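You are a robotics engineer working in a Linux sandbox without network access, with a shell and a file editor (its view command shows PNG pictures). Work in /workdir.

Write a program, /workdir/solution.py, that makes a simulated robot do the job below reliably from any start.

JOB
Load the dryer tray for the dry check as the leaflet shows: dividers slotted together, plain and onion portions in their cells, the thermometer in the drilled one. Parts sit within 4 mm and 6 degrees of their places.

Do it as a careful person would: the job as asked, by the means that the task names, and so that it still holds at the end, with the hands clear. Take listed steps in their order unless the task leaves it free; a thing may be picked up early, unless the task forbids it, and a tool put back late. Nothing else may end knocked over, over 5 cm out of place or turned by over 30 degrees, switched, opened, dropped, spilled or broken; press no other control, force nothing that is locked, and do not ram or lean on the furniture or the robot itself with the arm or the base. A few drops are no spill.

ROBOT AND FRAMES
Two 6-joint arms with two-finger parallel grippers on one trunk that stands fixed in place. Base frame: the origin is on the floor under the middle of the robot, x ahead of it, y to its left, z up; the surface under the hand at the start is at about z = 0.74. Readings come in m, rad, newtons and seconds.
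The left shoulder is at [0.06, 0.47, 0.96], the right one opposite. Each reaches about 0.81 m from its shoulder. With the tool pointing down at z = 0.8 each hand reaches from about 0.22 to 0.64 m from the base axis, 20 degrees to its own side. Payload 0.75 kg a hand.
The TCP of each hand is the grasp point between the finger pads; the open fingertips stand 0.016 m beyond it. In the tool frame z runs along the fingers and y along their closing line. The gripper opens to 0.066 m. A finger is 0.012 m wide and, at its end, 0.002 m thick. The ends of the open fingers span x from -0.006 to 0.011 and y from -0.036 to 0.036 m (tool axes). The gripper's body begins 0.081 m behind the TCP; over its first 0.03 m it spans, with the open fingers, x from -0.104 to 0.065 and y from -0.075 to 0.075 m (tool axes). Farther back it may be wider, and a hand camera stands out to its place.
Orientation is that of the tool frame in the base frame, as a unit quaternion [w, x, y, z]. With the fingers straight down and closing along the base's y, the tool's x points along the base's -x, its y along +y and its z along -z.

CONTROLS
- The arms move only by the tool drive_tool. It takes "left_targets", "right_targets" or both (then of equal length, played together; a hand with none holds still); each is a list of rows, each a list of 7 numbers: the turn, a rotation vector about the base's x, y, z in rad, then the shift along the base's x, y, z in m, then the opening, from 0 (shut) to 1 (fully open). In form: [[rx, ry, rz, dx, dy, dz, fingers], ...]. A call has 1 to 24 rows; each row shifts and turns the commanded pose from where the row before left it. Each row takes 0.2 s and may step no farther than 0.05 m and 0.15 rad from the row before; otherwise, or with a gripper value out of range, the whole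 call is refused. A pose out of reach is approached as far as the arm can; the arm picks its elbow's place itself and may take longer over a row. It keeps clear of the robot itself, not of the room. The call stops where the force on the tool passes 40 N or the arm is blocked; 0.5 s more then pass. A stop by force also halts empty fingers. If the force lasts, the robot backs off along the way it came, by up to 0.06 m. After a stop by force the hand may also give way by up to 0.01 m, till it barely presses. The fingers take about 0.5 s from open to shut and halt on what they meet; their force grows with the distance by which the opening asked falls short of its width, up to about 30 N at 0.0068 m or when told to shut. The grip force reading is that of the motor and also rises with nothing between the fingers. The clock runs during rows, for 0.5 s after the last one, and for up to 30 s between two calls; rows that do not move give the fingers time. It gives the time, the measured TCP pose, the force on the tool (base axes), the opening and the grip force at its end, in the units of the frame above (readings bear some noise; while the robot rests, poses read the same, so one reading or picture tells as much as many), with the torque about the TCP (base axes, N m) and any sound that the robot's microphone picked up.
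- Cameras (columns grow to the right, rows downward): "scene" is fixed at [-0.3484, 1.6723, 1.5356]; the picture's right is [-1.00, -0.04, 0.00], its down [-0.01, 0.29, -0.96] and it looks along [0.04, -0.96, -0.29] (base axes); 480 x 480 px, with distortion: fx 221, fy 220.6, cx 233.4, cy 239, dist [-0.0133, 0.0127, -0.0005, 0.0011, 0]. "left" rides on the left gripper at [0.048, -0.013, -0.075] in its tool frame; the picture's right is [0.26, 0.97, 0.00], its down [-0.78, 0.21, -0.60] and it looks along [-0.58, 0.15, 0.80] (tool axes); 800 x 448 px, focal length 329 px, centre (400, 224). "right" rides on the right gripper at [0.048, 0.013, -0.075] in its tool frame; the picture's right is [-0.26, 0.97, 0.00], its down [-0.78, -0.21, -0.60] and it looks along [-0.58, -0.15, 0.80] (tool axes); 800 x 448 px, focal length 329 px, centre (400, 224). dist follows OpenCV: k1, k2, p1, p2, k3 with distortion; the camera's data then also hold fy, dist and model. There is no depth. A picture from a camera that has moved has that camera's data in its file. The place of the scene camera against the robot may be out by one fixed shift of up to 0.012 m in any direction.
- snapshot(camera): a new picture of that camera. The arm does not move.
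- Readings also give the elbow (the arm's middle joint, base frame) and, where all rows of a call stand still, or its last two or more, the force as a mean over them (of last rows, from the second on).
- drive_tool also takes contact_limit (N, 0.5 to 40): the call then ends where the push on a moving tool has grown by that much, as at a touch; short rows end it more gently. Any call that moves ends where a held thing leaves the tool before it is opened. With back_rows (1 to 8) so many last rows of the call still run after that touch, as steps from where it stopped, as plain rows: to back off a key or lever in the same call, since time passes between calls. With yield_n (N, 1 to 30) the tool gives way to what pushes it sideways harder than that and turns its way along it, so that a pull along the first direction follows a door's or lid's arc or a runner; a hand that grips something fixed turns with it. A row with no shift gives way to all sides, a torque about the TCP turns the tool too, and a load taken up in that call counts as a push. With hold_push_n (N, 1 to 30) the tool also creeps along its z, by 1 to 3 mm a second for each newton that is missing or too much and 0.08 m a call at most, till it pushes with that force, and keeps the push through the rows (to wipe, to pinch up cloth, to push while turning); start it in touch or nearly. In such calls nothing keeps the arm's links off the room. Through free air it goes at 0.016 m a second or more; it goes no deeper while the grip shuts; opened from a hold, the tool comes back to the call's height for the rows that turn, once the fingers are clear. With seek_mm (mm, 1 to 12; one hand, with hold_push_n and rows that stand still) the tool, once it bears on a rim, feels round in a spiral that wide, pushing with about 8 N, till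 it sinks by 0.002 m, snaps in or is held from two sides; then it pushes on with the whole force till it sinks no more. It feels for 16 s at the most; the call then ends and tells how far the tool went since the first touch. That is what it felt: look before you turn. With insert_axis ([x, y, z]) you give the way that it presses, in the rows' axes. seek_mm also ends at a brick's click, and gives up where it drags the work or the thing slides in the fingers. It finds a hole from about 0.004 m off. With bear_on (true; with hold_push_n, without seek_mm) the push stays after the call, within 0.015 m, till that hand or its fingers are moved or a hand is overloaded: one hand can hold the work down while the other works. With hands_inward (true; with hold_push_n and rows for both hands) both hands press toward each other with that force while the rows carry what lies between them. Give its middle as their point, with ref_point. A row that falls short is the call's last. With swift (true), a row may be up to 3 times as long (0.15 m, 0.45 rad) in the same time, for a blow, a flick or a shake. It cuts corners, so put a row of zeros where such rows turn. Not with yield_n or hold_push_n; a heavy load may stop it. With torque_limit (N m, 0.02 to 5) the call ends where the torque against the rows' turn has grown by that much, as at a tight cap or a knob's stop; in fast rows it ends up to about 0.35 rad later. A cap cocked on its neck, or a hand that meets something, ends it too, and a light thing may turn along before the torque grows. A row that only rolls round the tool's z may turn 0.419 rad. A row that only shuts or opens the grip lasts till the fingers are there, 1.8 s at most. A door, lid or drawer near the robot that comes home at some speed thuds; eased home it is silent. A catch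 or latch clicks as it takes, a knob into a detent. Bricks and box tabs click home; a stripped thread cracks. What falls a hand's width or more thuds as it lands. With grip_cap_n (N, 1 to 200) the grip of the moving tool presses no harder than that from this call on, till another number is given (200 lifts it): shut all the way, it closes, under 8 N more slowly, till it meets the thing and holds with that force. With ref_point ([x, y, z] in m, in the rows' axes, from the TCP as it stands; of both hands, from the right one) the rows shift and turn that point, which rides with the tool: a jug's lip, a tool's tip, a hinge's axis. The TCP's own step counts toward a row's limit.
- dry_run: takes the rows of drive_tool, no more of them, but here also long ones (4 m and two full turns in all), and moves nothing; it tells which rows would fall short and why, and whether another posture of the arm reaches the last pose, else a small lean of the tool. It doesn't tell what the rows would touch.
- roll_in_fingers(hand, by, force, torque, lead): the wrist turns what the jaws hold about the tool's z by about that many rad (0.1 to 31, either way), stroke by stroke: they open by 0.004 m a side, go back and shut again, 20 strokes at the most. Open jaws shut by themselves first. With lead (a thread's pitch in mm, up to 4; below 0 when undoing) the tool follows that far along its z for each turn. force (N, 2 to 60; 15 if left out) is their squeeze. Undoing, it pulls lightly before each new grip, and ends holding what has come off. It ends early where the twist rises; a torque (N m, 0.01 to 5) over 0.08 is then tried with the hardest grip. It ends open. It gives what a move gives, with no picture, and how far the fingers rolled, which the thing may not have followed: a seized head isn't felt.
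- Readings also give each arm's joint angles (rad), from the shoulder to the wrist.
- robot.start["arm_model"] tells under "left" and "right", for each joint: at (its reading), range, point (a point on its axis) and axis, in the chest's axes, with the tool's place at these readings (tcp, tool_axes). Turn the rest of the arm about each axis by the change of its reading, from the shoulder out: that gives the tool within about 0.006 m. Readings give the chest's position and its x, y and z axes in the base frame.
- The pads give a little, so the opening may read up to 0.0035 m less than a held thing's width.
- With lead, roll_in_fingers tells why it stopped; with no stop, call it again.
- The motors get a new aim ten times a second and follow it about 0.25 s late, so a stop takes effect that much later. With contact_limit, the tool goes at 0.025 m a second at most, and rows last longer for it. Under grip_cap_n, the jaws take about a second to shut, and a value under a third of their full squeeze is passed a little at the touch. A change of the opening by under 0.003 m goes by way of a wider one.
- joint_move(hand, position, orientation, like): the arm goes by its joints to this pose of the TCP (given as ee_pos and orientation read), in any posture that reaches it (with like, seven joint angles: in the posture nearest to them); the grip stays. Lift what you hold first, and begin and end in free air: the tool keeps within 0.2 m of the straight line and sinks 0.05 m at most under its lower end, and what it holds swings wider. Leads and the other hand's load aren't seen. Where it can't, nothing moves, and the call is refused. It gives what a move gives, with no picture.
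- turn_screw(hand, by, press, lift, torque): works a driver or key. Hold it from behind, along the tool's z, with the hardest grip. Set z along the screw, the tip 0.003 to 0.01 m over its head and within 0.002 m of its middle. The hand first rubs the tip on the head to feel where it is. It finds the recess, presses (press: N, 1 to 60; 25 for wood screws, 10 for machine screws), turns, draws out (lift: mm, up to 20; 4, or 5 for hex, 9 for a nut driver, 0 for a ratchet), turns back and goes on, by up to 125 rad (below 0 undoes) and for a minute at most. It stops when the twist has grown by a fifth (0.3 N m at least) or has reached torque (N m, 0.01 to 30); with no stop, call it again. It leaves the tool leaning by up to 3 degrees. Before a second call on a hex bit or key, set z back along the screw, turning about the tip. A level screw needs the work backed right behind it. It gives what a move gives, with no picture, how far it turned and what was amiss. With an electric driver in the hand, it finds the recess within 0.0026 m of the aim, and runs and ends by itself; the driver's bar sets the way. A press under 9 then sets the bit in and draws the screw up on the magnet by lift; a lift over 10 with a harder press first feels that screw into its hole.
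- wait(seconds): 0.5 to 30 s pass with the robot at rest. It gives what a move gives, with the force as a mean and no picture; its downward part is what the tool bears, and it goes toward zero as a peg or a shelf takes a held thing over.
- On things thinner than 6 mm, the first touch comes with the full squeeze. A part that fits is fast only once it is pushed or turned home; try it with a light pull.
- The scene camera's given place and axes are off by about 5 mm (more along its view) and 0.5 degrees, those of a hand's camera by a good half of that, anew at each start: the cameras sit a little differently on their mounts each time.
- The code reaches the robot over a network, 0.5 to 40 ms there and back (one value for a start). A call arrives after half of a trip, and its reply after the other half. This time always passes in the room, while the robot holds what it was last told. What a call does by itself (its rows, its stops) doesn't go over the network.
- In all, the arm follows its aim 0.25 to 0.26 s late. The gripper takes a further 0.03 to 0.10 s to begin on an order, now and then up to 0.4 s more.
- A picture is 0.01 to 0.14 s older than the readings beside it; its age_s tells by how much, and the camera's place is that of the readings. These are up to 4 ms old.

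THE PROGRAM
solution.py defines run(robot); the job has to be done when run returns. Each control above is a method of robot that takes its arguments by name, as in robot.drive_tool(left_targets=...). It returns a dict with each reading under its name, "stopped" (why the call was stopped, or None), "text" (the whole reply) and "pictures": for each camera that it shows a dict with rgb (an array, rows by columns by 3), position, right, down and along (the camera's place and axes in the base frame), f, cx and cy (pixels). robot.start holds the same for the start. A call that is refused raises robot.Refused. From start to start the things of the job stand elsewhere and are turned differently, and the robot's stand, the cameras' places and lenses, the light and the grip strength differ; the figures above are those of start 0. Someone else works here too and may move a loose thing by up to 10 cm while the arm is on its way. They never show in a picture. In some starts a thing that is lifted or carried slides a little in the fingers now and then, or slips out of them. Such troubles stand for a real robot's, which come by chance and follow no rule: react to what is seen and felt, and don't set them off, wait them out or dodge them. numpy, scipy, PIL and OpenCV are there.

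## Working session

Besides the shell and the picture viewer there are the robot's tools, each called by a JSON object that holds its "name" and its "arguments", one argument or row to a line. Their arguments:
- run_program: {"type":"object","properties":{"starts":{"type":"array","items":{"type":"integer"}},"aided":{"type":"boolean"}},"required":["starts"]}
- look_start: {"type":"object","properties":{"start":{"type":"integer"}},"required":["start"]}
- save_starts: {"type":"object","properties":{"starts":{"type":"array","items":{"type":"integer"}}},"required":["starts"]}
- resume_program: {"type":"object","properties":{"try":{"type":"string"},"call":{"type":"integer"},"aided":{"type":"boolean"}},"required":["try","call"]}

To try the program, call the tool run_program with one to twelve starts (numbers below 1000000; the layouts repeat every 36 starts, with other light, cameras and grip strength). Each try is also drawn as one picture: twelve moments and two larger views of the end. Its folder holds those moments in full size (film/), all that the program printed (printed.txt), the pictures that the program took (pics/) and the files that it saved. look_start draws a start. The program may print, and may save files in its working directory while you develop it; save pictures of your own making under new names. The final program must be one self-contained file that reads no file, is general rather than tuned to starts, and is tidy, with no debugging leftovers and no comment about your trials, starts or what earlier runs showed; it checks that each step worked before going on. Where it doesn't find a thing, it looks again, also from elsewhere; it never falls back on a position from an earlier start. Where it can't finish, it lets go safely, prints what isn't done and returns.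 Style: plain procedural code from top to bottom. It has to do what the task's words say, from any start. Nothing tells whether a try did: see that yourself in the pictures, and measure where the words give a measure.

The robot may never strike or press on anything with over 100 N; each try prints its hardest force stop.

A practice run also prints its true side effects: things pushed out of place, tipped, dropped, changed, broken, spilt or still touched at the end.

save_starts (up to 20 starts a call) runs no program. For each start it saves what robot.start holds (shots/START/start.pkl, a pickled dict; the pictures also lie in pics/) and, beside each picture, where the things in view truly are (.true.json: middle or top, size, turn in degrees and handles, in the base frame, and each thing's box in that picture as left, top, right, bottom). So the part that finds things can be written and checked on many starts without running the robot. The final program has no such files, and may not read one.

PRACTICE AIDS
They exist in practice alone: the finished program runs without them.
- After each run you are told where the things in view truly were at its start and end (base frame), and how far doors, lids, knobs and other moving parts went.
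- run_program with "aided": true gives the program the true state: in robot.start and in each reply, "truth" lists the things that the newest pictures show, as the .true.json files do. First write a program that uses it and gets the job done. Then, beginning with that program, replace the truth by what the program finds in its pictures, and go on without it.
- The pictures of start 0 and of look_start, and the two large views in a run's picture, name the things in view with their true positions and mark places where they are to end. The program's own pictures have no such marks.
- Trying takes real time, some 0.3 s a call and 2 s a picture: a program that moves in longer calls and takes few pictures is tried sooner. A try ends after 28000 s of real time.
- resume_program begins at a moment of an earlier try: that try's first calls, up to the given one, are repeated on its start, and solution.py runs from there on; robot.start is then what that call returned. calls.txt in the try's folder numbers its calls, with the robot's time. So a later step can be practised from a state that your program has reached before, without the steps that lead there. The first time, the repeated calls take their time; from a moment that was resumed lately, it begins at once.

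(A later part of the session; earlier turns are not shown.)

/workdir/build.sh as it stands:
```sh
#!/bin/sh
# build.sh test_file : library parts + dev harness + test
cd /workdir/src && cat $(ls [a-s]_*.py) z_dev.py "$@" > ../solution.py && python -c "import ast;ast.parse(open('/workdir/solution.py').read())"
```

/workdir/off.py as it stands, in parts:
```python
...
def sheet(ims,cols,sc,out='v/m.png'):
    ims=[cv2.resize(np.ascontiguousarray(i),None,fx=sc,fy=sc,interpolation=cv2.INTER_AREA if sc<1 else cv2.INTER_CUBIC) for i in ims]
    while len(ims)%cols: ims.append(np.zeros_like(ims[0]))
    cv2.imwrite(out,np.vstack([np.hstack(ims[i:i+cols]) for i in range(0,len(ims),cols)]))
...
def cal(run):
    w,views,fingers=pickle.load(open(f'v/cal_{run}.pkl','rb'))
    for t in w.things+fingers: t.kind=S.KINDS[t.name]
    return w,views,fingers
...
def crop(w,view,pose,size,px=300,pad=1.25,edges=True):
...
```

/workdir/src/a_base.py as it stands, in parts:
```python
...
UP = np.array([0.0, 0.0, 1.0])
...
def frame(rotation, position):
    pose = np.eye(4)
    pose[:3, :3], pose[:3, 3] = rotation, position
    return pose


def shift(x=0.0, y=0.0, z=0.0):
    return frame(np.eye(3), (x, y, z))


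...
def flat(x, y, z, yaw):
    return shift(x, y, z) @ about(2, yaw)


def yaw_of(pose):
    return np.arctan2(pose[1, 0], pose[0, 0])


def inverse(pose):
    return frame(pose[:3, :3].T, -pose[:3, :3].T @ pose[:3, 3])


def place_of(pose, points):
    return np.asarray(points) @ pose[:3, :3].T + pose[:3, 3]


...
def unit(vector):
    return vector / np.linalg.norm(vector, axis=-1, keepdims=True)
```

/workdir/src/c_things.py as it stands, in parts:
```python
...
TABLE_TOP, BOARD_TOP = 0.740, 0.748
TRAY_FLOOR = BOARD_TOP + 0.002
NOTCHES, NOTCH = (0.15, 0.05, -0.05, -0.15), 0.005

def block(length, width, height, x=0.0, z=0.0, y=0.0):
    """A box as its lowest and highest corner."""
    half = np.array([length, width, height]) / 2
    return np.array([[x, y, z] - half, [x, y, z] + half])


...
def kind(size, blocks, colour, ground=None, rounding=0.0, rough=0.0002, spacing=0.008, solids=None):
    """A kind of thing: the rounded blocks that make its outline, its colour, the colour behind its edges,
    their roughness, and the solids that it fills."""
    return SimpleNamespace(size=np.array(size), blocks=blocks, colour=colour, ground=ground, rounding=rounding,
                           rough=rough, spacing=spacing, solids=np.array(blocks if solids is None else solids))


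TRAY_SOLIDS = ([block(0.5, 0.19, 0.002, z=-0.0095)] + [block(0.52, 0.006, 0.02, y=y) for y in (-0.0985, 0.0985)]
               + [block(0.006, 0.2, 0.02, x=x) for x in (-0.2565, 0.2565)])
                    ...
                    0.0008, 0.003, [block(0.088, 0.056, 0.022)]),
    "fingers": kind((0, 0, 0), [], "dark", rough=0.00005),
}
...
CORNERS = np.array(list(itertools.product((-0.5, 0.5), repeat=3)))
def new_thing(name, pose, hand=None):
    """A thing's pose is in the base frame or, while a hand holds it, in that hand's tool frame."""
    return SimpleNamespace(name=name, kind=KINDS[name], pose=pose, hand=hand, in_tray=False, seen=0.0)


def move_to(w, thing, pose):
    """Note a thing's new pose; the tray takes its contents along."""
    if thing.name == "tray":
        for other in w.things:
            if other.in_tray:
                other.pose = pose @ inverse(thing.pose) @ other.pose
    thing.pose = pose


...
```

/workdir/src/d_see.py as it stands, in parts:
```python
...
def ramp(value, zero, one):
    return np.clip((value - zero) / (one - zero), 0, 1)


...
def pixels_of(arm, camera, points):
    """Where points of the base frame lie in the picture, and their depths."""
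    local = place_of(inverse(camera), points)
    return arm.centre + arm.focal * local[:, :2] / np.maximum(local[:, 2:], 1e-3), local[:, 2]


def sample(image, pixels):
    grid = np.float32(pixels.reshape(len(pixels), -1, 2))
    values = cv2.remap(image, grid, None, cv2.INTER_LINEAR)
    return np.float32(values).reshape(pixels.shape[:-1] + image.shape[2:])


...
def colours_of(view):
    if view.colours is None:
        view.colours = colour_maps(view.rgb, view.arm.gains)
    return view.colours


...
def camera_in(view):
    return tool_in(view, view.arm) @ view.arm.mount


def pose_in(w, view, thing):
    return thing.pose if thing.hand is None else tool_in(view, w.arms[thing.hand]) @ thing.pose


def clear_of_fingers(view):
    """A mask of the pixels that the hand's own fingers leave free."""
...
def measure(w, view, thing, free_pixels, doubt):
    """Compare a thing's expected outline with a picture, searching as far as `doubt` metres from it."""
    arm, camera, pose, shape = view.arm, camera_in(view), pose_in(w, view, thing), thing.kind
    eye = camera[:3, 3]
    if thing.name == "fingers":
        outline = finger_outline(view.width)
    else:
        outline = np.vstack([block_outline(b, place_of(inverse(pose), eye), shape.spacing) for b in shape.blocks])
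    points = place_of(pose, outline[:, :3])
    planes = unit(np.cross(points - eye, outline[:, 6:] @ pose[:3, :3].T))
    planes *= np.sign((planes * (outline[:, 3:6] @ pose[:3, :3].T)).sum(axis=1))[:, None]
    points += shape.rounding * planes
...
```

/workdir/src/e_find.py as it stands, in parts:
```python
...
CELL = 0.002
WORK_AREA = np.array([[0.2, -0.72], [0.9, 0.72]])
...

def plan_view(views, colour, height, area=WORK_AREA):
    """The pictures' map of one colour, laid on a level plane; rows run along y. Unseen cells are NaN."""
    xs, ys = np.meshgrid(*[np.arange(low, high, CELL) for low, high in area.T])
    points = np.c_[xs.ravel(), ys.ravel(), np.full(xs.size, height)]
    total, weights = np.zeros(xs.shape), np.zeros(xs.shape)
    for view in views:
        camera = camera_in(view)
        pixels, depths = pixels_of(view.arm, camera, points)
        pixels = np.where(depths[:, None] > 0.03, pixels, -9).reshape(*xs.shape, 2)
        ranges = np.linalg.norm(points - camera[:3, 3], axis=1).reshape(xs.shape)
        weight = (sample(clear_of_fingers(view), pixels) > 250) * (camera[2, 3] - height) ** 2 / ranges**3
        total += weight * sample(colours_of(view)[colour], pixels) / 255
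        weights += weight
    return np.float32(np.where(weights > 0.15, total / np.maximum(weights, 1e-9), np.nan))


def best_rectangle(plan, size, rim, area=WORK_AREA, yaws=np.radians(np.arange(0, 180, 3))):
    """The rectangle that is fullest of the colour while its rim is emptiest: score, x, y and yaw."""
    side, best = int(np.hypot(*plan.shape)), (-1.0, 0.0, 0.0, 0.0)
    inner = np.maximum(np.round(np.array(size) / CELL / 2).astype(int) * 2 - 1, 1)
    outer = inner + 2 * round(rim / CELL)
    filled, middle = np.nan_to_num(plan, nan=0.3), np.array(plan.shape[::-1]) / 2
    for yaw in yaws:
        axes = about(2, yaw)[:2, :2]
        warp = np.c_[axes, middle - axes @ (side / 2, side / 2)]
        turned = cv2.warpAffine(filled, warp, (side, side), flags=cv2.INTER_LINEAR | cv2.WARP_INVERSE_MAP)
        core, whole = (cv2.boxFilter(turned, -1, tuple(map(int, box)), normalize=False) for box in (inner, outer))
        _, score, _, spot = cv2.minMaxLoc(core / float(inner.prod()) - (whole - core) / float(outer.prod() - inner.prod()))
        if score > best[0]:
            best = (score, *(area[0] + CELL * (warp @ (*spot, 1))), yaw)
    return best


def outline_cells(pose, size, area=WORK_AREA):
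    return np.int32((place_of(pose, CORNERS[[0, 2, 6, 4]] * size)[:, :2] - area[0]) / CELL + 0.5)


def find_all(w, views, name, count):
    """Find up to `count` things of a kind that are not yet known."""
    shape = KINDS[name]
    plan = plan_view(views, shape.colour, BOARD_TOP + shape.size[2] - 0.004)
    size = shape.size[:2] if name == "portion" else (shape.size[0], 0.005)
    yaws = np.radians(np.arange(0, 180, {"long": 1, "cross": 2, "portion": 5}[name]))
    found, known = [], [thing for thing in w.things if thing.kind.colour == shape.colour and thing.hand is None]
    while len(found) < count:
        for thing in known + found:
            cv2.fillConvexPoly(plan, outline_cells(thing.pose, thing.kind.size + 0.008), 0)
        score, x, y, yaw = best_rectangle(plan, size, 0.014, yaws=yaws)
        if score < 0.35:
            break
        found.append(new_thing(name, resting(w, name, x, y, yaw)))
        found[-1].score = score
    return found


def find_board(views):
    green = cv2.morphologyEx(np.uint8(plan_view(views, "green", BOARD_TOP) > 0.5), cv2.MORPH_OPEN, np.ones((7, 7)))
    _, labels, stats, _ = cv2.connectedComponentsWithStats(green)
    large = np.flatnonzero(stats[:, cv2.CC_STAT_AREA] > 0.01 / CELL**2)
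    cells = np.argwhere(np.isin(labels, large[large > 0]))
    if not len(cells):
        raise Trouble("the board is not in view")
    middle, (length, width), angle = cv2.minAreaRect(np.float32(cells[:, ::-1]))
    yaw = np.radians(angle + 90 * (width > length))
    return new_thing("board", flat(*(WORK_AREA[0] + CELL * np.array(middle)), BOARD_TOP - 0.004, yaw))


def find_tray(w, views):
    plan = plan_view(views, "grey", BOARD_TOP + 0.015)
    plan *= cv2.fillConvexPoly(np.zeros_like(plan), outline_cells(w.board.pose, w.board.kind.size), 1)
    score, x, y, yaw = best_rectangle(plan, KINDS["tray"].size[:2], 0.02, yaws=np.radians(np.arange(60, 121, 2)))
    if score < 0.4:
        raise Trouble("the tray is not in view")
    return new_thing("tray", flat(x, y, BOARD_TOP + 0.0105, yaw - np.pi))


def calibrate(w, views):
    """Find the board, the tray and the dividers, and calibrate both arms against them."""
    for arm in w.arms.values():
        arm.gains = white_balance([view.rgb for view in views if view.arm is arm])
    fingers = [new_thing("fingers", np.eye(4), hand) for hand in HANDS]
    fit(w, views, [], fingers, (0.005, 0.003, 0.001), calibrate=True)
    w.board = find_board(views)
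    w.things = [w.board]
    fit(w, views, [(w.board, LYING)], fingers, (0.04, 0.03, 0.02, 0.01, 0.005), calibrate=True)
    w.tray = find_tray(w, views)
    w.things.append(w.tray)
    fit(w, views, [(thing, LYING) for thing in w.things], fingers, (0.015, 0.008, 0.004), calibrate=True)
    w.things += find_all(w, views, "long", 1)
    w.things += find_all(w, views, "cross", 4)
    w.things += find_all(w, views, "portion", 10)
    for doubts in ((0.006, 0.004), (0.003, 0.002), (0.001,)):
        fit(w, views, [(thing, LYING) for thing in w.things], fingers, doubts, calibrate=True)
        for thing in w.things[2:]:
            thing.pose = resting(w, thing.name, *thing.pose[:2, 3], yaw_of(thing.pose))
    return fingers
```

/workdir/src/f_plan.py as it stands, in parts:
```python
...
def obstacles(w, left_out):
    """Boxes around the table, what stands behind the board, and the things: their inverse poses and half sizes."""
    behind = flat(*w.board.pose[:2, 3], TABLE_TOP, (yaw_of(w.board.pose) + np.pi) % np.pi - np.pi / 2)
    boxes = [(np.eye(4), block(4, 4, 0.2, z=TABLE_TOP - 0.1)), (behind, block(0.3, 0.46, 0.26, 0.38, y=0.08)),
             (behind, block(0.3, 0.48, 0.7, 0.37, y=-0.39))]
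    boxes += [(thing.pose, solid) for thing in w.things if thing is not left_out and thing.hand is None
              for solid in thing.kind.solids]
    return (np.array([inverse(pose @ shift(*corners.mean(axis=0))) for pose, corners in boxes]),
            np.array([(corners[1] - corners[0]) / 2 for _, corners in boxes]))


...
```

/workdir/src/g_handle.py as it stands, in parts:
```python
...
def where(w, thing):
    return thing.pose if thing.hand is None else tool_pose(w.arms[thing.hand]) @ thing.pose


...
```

View /workdir/v/m.png

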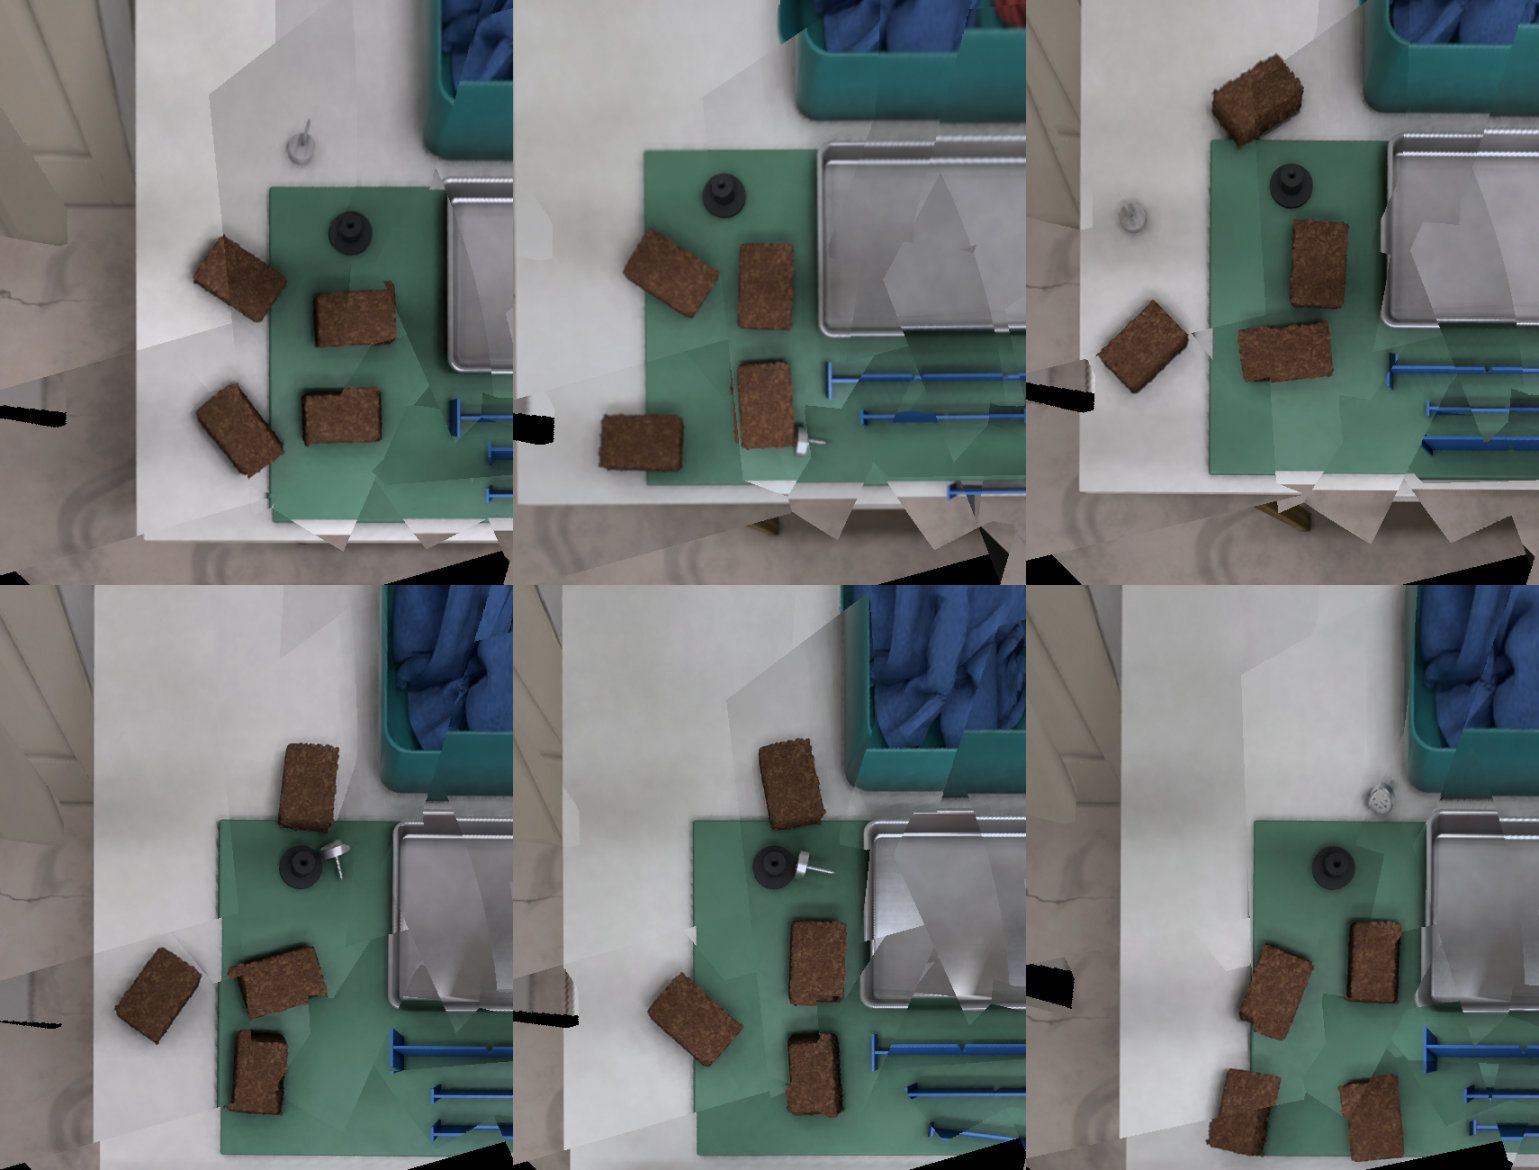

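```bash
cd /workdir && cat > o10.py <<'EOF'
from off import *
px={0:(301,148),14:(805-513,440),15:(1132-1026,215),17:(336,858-585),22:(808-513,866-585),30:(1381-1026,798-585)}
rows=[]
for s,(u,v_) in px.items():
    w,views,fingers=cal(f'010_start{s}');P=np.array([.9-v_/900,.72-u/900,.756]);print(s,np.round(P,3).tolist())
    out=[]
    for v in views:
        p,d=S.pixels_of(v.arm,S.camera_in(v),P[None])
        if d[0]>.03 and S.sample(S.clear_of_fingers(v),p)[0]>250:
            c=crop(w,v,S.shift(*P),np.ones(3)*.04,250,1.1,False)
            if c: out.append(c)
    out.sort(key=lambda c:-c[1]);out=[c[0] for c in out[:3]];out+=[np.zeros((250,250,3),np.uint8)]*(3-len(out));rows+=out
sheet(rows,6,1)
EOF
python o10.py
```

```text
0 [0.736, 0.386, 0.756]
14 [0.411, 0.396, 0.756]
15 [0.661, 0.602, 0.756]
17 [0.597, 0.347, 0.756]
22 [0.588, 0.392, 0.756]
30 [0.663, 0.326, 0.756]
```

View /workdir/v/m.png

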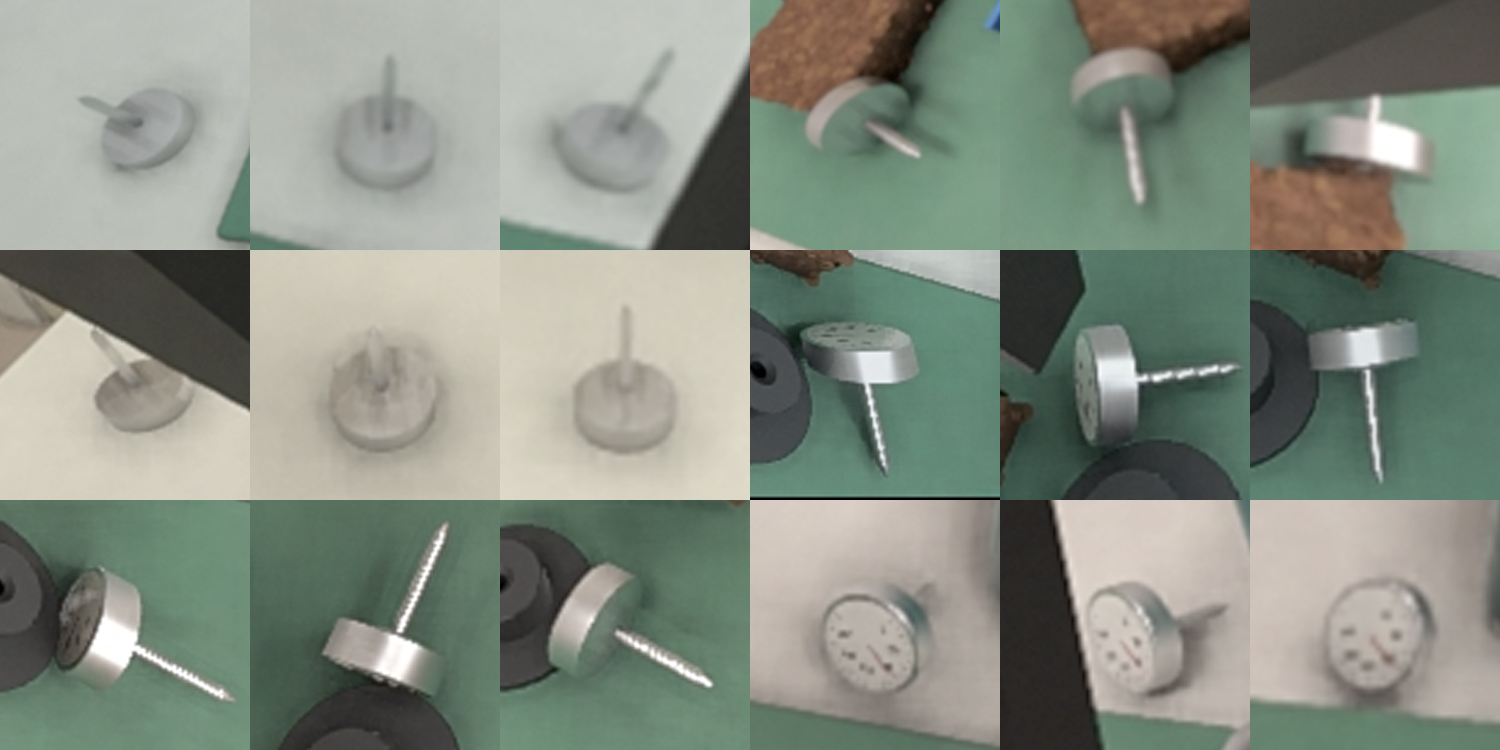

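```bash
cd /workdir && python - <<'EOF'
p='src/c_things.py';s=open(p).read()
s=s.replace('''    "fingers": kind(''','''    "thermometer": kind((0.03, 0.03, 0.073), [], "steel", solids=[block(0.027, 0.027, 0.009),
                                                                  block(0.003, 0.003, 0.032, z=-0.0205)]),
    "stand": kind((0.044, 0.044, 0.026), [], "dark", solids=[block(0.04, 0.04, 0.006, z=-0.01), block(0.019, 0.019, 0.026)]),
    "fingers": kind(''')
s=s.replace('TRAY_FLOOR = BOARD_TOP + 0.002\n','')
s=s.replace('TRAY_SOLIDS = ([block(0.5, 0.19, 0.002, z=-0.0095)]','TRAY_SOLIDS = ([block(0.5, 0.19, 0.003, z=-0.009)]')
s=s.replace('''def move_to(''','''def surroundings(w):
    """The bin and the leaflet that stand behind the board, as boxes with their poses."""
    board = flat(*w.board.pose[:2, 3], TABLE_TOP, yaw_of(w.board.pose) % np.pi - np.pi / 2)
    return [(board, block(0.3, 0.44, 0.16, x=0.38, y=0.07)), (board, block(0.24, 0.36, 0.28, x=0.38, y=0.07)),
            (board, block(0.3, 0.48, 0.7, x=0.37, y=-0.39))]


def move_to(''')
open(p,'w').write(s)
p='src/f_plan.py';s=open(p).read()
a=s.index('    behind = ');b=s.index('    boxes += [(thing.pose')
s=s[:a]+'    boxes = [(np.eye(4), block(4, 4, 0.2, z=TABLE_TOP - 0.1))] + surroundings(w)\n'+s[b:]
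open(p,'w').write(s)
p='src/d_see.py';s=open(p).read()
s=s.replace('''    arm, camera, pose, shape = view.arm, camera_in(view), pose_in(w, view, thing), thing.kind
''','''    arm, camera, pose, shape = view.arm, camera_in(view), pose_in(w, view, thing), thing.kind
''')
open(p,'w').write(s)
p='src/e_find.py';s=open(p).read()
a=s.index('def plan_view');b=s.index('def best_rectangle')
s=s[:a]+'''def plan_view(views, maps, masks, height):
    """Maps made from the pictures, laid on a level plane and blended; rows run along y. Unseen cells are NaN."""
    xs, ys = np.meshgrid(*[np.arange(low, high, CELL) for low, high in WORK_AREA.T])
    points = np.c_[xs.ravel(), ys.ravel(), np.full(xs.size, height)]
    total, weights = np.zeros(xs.shape), np.zeros(xs.shape)
    for view, values, mask in zip(views, maps, masks):
        camera = camera_in(view)
        pixels, depths = pixels_of(view.arm, camera, points)
        pixels = np.where(depths[:, None] > 0.03, pixels, -9).reshape(*xs.shape, 2)
        ranges = np.linalg.norm(points - camera[:3, 3], axis=1).reshape(xs.shape)
        weight = (sample(mask, pixels) > 250) * (camera[2, 3] - height) ** 2 / ranges**3
        total += weight * sample(values, pixels) / 255
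        weights += weight
    return np.float32(np.where(weights > 0.15, total / np.maximum(weights, 1e-9), np.nan))


def colour_plan(views, colour, height):
    return plan_view(views, [colours_of(view)[colour] for view in views], map(clear_of_fingers, views), height)


'''+s[b:]
s=s.replace('plan_view(views, shape.colour,','colour_plan(views, shape.colour,').replace('plan_view(views, "','colour_plan(views, "')
s=s.replace('def best_rectangle(plan, size, rim, area=WORK_AREA, yaws=np.radians(np.arange(0, 180, 3))):','def best_rectangle(plan, size, rim, yaws):').replace('*(area[0] + CELL','*(WORK_AREA[0] + CELL')
s=s.replace('def outline_cells(pose, size, area=WORK_AREA):','def outline_cells(pose, size):').replace('- area[0]) / CELL','- WORK_AREA[0]) / CELL').replace('yaws=yaws','yaws').replace('yaws=np.radians(np.arange(60','np.radians(np.arange(60')
s=s.replace("        found[-1].score = score\n","")
s=s.replace('''def calibrate(''','''def find_stand(w, views):
    plan = colour_plan(views, "dark", BOARD_TOP + 0.008)
    plan *= cv2.fillConvexPoly(np.zeros_like(plan), outline_cells(w.board.pose, w.board.kind.size), 1)
    for thing in w.things[1:]:
        cv2.fillConvexPoly(plan, outline_cells(thing.pose, thing.kind.size + 0.008), 0)
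    score, x, y, _ = best_rectangle(plan, (0.04, 0.04), 0.01, [0.0])
    return [new_thing("stand", shift(x, y, BOARD_TOP + 0.013))] if score > 0.3 else []


def calibrate(''')
open(p,'w').write(s)
EOF
cat > src/ef_thermo.py <<'EOF'
# ------------------------------------------------------------------ finding the thermometer

DIAL_RADIUS, DIAL_HALF, STEM_RADIUS, STEM_END = 0.015, 0.0045, 0.0014, 0.0365


def clear_of_known(w, view):
    """A mask of the pixels that show neither the fingers, nor a known thing, nor the board's edge."""
    mask, camera, parts = clear_of_fingers(view), camera_in(view), np.linspace(0, 1, 9)
    rim = [block(0.9, 0.001, 0.008, y=y) for y in (-0.1875, 0.1875)] + [block(0.001, 0.375, 0.008, x=x)
                                                                        for x in (-0.45, 0.45)]
    boxes = surroundings(w) + [(w.board.pose, edge) for edge in rim]
    boxes += [(pose_in(w, view, thing), solid) for thing in w.things[1:] if thing.name != "thermometer"
              for solid in thing.kind.solids]
    for pose, (low, high) in boxes:
        points = low - 0.002 + np.array(list(itertools.product(parts, parts, (0, 1)))) * (high - low + 0.004)
        pixels, depths = pixels_of(view.arm, camera, place_of(pose, points))
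        if (depths > 0.02).sum() > 2:
            cv2.fillConvexPoly(mask, cv2.convexHull(np.int32(pixels[depths > 0.02])), 0)
    return cv2.erode(mask, np.ones((3, 3), np.uint8))


def edge_field(view, blur):
    """Each pixel's edge as a vector: its length up to one for strength, its angle twice the edge's."""
    logs = cv2.GaussianBlur(np.log(np.float32(view.rgb) + 12), (0, 0), blur)
    x, y = cv2.Sobel(logs, -1, 1, 0) / 8, cv2.Sobel(logs, -1, 0, 1) / 8
    field = np.dstack([(x * x - y * y).sum(axis=2), (2 * x * y).sum(axis=2)])
    slope = np.sqrt(np.linalg.norm(field, axis=2, keepdims=True)) + 1e-6
    return field / (slope * (slope + np.float32(0.06 / blur)))


def thermometer_outline(eye, middles, axes):
    """For many poses: points on the dial's and the stem's edges, their directions, and which are visible."""
    sight = eye - middles
    above = (sight * axes).sum(axis=1)[:, None]
    toward = unit(sight - above * axes + 1e-9)
    middles, axes, toward = middles[:, None], axes[:, None], toward[:, None]
    across = np.cross(axes, toward)
    angles = np.linspace(0, 2 * np.pi, 14, endpoint=False)[:, None]
    out, tangent = np.cos(angles) * toward + np.sin(angles) * across, np.cos(angles) * across - np.sin(angles) * toward
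    depths = np.linspace(DIAL_HALF + 0.003, STEM_END - 0.003, 8)
    aside = np.linalg.norm(sight - above * axes[:, 0], axis=1)[:, None]
    shown = (above < 0) | ((depths - DIAL_HALF) * aside > DIAL_RADIUS * (above + depths))
    parts = []
    for side in (-1, 1):
        parts += [(middles + side * DIAL_HALF * axes + DIAL_RADIUS * out, tangent,
                   (side * above > DIAL_HALF) | (np.cos(angles.T) * aside > DIAL_RADIUS)),
                  (middles - depths[:, None] * axes + side * STEM_RADIUS * across, axes.repeat(8, axis=1), shown),
                  (middles + side * DIAL_RADIUS * across + [[-0.002], [0.002]] * axes, axes.repeat(2, axis=1),
                   (aside > np.abs(above) / 2).repeat(2, axis=1))]
    return [np.concatenate(part, axis=1) for part in zip(*parts)]


def edge_match(view, field, middles, axes):
    """How well the picture's edges bear out each of many poses of the thermometer."""
    camera = inverse(camera_in(view))
    points, directions, visible = thermometer_outline(np.zeros(3), place_of(camera, middles), axes @ camera[:3, :3].T)
    slopes = points[..., :2] / np.maximum(points[..., 2:], 0.01)
    x, y = np.moveaxis(unit(directions[..., :2] - slopes * directions[..., 2:] + 1e-9), -1, 0)
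    edges = sample(field, view.arm.centre + view.arm.focal * slopes)
    return (visible * (edges[..., 0] * (y * y - x * x) - edges[..., 1] * 2 * x * y)).mean(axis=1)


def match_thermometer(views, masks, middles, axes):
    """Breed the best of many guesses at the dial's middle and axis. Returns the best one's score and pose."""
    chance = np.random.default_rng(0)
    for blur, spreads in ((2.2, (0.002, 0.0016, 0.0013)), (1.5, (0.001, 0.0008, 0.0006)), (1.0, (0.0004, 0.0002, 0.0001))):
        fields = [edge_field(view, blur) * (mask[..., None] > 0) for view, mask in zip(views, masks)]
        for spread in spreads:
            scores = np.sum([edge_match(view, field, middles, axes) for view, field in zip(views, fields)], axis=0)
            best = np.argsort(-scores)[:10 + int(40000 * spread)]
            score, middle, axis = scores[best[0]], middles[best[0]], axes[best[0]]
            parents = chance.choice(best, 1200)
            middles = np.r_[middles[best], middles[parents] + chance.normal(0, spread, (1200, 3))]
            axes = np.r_[axes[best], unit(axes[parents] + chance.normal(0, 50 * spread, (1200, 3)))]
    return score, frame(Rotation.align_vectors([axis], [UP])[0].as_matrix(), middle)


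def lying_guesses(w, x, y, reach, count=9000):
    """Middles and axes of a thermometer that lies near a spot, on its face or on its side."""
    chance = np.random.default_rng(0)
    tilts = np.radians(np.where(chance.random(count) < 0.25, 180 - abs(chance.normal(0, 12, count)),
                                chance.uniform(60, 100, count)))
    yaws = chance.uniform(0, 2 * np.pi, count)
    middles = np.c_[(x, y) + chance.uniform(-reach, reach, (count, 2)), np.full(count, TABLE_TOP)]
    on_board = (np.abs(place_of(inverse(w.board.pose), middles)[:, :2]) < w.board.kind.size[:2] / 2).all(axis=1)
    middles[:, 2] += on_board * (BOARD_TOP - TABLE_TOP) + DIAL_RADIUS * np.sin(tilts) + DIAL_HALF * abs(np.cos(tilts))
    return middles, np.c_[np.sin(tilts) * np.cos(yaws), np.sin(tilts) * np.sin(yaws), np.cos(tilts)]


def find_thermometer(w, views):
    """Try the spots on the table whose edges nothing known explains. Returns the best score and pose."""
    masks = [clear_of_known(w, view) for view in views]
    strengths = [255 * ramp(np.linalg.norm(edge_field(view, 1.2), axis=2), 0.15, 0.45) for view in views]
    plan = np.nan_to_num(plan_view(views, strengths, masks, BOARD_TOP + 0.004))
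    table = shift(0.1, 0, 0) @ w.board.pose
    plan *= cv2.fillConvexPoly(np.zeros_like(plan), outline_cells(table, np.array([1.17, 0.59, 0])), 1)
    plan, results = cv2.GaussianBlur(plan, (0, 0), 0.009 / CELL), []
    for _ in range(3):
        cell = cv2.minMaxLoc(plan)[3]
        level = plan[cell[::-1]]
        cv2.circle(plan, cell, int(0.04 / CELL), 0, -1)
        spot = np.r_[WORK_AREA[0] + CELL * np.array(cell), BOARD_TOP]
        near = sorted(range(len(views)), key=lambda i: -sight_quality(views[i], spot, clear_of_fingers(views[i])))[:4]
        results.append(match_thermometer([views[i] for i in near], [masks[i] for i in near],
                                         *lying_guesses(w, *spot[:2], 0.016)) + (level,))
    return results


def sight_quality(view, point, mask):
    """How well a picture shows a point: more for near and steep, zero if it is out of sight."""
    camera = camera_in(view)
    pixels, depths = pixels_of(view.arm, camera, point + 0.012 * CORNERS * (2, 2, 0))
    sight = camera[:3, 3] - point
    return ((sample(mask, pixels) > 250) & (depths > 0.03)).mean() ** 2 * sight[2] / np.linalg.norm(sight) ** 3


EOF
sed -i 's/\[a-s\]_\*.py/[a-s]_*.py ef_*.py | sort/' build.sh; cat build.sh; ./build.sh t_div.py
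cat > o11.py <<'EOF'
from off import *
np.set_printoptions(precision=3)
def draw_t(w,v,pose,px=200):
    cam=S.camera_in(v);P,D,vis=S.thermometer_outline(cam[:3,3],pose[None,:3,3],pose[None,:3,2]);p,d=S.pixels_of(v.arm,cam,P[0][vis[0]])
    c=(p.min(0)+p.max(0))/2;r=max((p.max(0)-p.min(0)).max()/2*1.3,5);k=px/2/r
    M=np.array([[-k,0,px/2+k*c[0]],[0,-k,px/2+k*c[1]]])
    im=cv2.warpAffine(np.ascontiguousarray(v.rgb[:,:,::-1]),M,(px,px),flags=cv2.INTER_CUBIC)
    for q in p@M[:,:2].T+M[:,2]: cv2.circle(im,tuple(np.int32(q*16)),20,(0,0,255),-1,cv2.LINE_AA,4)
    return im
if __name__=='__main__':
  rows=[]
  for s in(0,14,15,17,22,30):
    w,views,fingers=cal(f'010_start{s}');t0=time.time()
    st=S.find_stand(w,views);w.things+=st
    R=S.find_thermometer(w,views)
    print(s,'%.0fs'%(time.time()-t0),(st[0].pose[:2,3]-w.tray.pose[:2,3]) if st else None,' | '.join('%.2f l%.2f %s t%.0f'%(sc,l,P[:3,3],np.degrees(np.arccos(P[2,2]))) for sc,P,l in R))
    P=max(R,key=lambda r:r[0])[1]
    rows+=[draw_t(w,v,P) for v in sorted(views,key=lambda v:-S.sight_quality(v,P[:3,3],S.clear_of_fingers(v)))[:4]]
  sheet(rows,8,1)
EOF
python o11.py
```

```text
#!/bin/sh
# build.sh test_file : library parts + dev harness + test
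cd /workdir/src && cat $(ls [a-s]_*.py ef_*.py | sort) z_dev.py "$@" > ../solution.py && python -c "import ast;ast.parse(open('/workdir/solution.py').read())"
0 11s [0.055 0.362] 1.25 l0.77 [0.74  0.383 0.745] t179 | 0.31 l0.52 [0.631 0.484 0.758] t115 | 0.21 l0.52 [ 0.397 -0.535  0.75 ] t97
14 11s [0.051 0.359] 1.17 l0.79 [0.413 0.4   0.761] t97 | 0.43 l0.59 [ 0.462 -0.348  0.751] t110 | 0.47 l0.52 [ 0.39  -0.365  0.751] t106
15 10s [0.055 0.359] 1.05 l0.81 [0.66  0.603 0.743] t153 | 0.39 l0.51 [0.49  0.636 0.759] t111 | 0.29 l0.51 [ 0.403 -0.288  0.759] t123
17 10s [0.058 0.36 ] 1.74 l0.82 [0.602 0.352 0.763] t66 | 0.47 l0.54 [ 0.369 -0.326  0.752] t92 | 0.45 l0.51 [ 0.433 -0.352  0.752] t75
22 10s [0.055 0.363] 1.89 l0.82 [0.584 0.4   0.763] t93 | 0.18 l0.56 [ 0.488 -0.432  0.757] t114 | 0.29 l0.53 [ 0.389 -0.463  0.735] t174
30 10s [0.058 0.36 ] 0.65 l0.85 [0.661 0.325 0.756] t66 | 0.26 l0.64 [0.437 0.484 0.739] t170 | 0.24 l0.50 [0.33  0.511 0.752] t92
```

View /workdir/v/m.png

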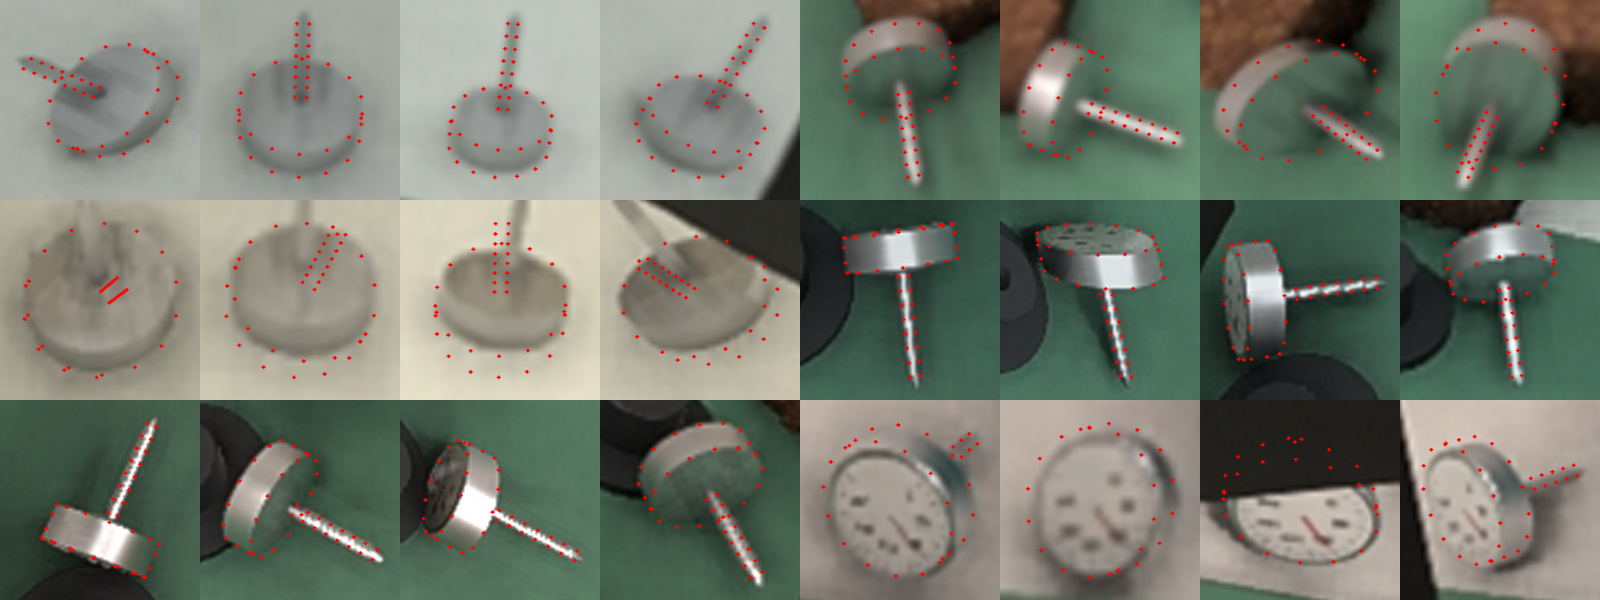

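```bash
cd /workdir && python - <<'EOF'
p='src/ef_thermo.py';s=open(p).read()
s=s.replace('0.0014, 0.0365','0.0013, 0.0365')
a=s.index('def match_thermometer');b=s.index('def sight_quality')
s=s[:a]+'''def match_thermometer(views, masks, middles, axes, settle=None):
    """Breed the best of many guesses at the dial's middle and axis. Returns the best one's score and pose."""
    chance = np.random.default_rng(0)
    for blur, spreads in ((1.8, (0.002, 0.0015)), (1.3, (0.0012, 0.0009, 0.0006)), (0.9, (0.0004, 0.0002, 0.0001))):
        fields = [edge_field(view, blur) * (mask[..., None] > 0) for view, mask in zip(views, masks)]
        for spread in spreads:
            if settle:
                settle(middles, axes)
            scores = np.sum([edge_match(view, field, middles, axes) for view, field in zip(views, fields)], axis=0)
            best = np.argsort(-scores)[:10 + int(40000 * spread)]
            score, middle, axis = scores[best[0]], middles[best[0]], axes[best[0]]
            parents = chance.choice(best, 800)
            middles = np.r_[middles[best], middles[parents] + chance.normal(0, spread, (800, 3))]
            axes = np.r_[axes[best], unit(axes[parents] + chance.normal(0, 50 * spread, (800, 3)))]
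    return score / len(views), frame(Rotation.align_vectors([axis], [UP])[0].as_matrix(), middle)


def match_lying(w, views, masks, spot, reach):
    """Match a thermometer that lies near a spot: flat on its face, on its side, or propped on an edge."""
    def rest(middles, axes, least, most):
        """Keep the tilts between two bounds, and the dials' lowest points near the surface under them."""
        tilts = np.clip(np.arccos(axes[:, 2]), *np.radians([least, most]))
        axes[:] = np.c_[np.sin(tilts)[:, None] * unit(axes[:, :2]), np.cos(tilts)]
        beyond = (np.abs(place_of(inverse(w.board.pose), middles)[:, :2]) - w.board.kind.size[:2] / 2).max(axis=1)
        height = DIAL_RADIUS * np.sin(tilts) + DIAL_HALF * abs(np.cos(tilts))
        middles[:, 2] = np.clip(middles[:, 2], np.where(beyond < -DIAL_RADIUS, BOARD_TOP, TABLE_TOP) + height - 0.001,
                                np.where(beyond < DIAL_RADIUS, BOARD_TOP, TABLE_TOP) + height + 0.001)

    chance, results = np.random.default_rng(0), []
    for least, most, count, favour in ((179.9, 180, 1500, 1.1), (45, 110, 9000, 1.0), (110, 175, 4000, 0.9)):
        tilts, yaws = np.radians(chance.uniform(least, most, count)), chance.uniform(0, 2 * np.pi, count)
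        middles = np.c_[spot[:2] + chance.uniform(-reach, reach, (count, 2)), chance.uniform(0, 0.025, count) + TABLE_TOP]
        axes = np.c_[np.sin(tilts) * np.cos(yaws), np.sin(tilts) * np.sin(yaws), np.cos(tilts)]
        score, pose = match_thermometer(views, masks, middles, axes, lambda m, a: rest(m, a, least, most))
        results.append((favour * score, pose))
    print(' '.join('%.2f %s t%.0f |'%(sc,P[:3,3],np.degrees(np.arccos(P[2,2]))) for sc,P in results))
    return max(results, key=lambda result: result[0])


def odd_spots(w, views, count):
    """The spots on the table with the most edges that nothing known explains."""
    strengths = [255 * ramp(np.linalg.norm(edge_field(view, 1.2), axis=2), 0.15, 0.45) for view in views]
    plan = np.nan_to_num(plan_view(views, strengths, [clear_of_known(w, view) for view in views], BOARD_TOP + 0.004))
    table = outline_cells(shift(0.1) @ w.board.pose, np.array([1.17, 0.59, 0]))
    plan = cv2.GaussianBlur(plan * cv2.fillConvexPoly(np.zeros_like(plan), table, 1), (0, 0), 0.009 / CELL)
    spots = []
    for _ in range(count):
        cell = cv2.minMaxLoc(plan)[3]
        cv2.circle(plan, cell, int(0.04 / CELL), 0, -1)
        spots.append(np.r_[WORK_AREA[0] + CELL * np.array(cell), BOARD_TOP + 0.008])
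    return spots


def best_views(views, point, count):
    return sorted(views, key=lambda view: -sight_quality(view, point))[:count]


'''+s[b:]
s=s.replace('def sight_quality(view, point, mask):','def sight_quality(view, point):').replace('''    return ((sample(mask, pixels) > 250) & (depths > 0.03)).mean() ** 2 * sight[2] / np.linalg.norm(sight) ** 3''','''    shown = (sample(clear_of_fingers(view), pixels) > 250) & (depths > 0.03)
    return shown.mean() ** 2 * sight[2] / np.linalg.norm(sight) ** 3''')
open(p,'w').write(s)
p='o11.py';s=open(p).read()
a=s.index('    R=S.find');b=s.index('  sheet(rows')
s=s[:a]+'''    spot=S.odd_spots(w,views,1)[0];near=S.best_views(views,spot,4);print(s,end=' ')
    sc,P=S.match_lying(w,near,[S.clear_of_known(w,v) for v in near],spot,.016)
    rows+=[draw_t(w,v,P) for v in near]
  print(time.time()-t0)
'''+s[b:]
open(p,'w').write(s)
EOF
./build.sh t_div.py; python o11.py
```

```text
0 0.34 [0.739 0.383 0.745] t180 | 0.15 [0.728 0.381 0.755] t98 | 0.27 [0.74  0.383 0.745] t175 |
14 0.09 [0.41  0.378 0.752] t180 | 0.27 [0.412 0.4   0.762] t93 | 0.16 [0.411 0.393 0.763] t110 |
15 0.33 [0.66  0.603 0.745] t180 | 0.15 [0.656 0.598 0.753] t45 | 0.26 [0.66  0.602 0.745] t175 |
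17 0.11 [0.598 0.335 0.752] t180 | 0.43 [0.602 0.352 0.764] t66 | 0.18 [0.599 0.35  0.763] t110 |
22 0.08 [0.591 0.404 0.754] t180 | 0.47 [0.584 0.4   0.762] t93 | 0.29 [0.583 0.396 0.763] t111 |
30 0.10 [0.662 0.329 0.745] t180 | 0.16 [0.661 0.325 0.756] t66 | 0.12 [0.662 0.325 0.756] t110 |
11.781576156616211
```

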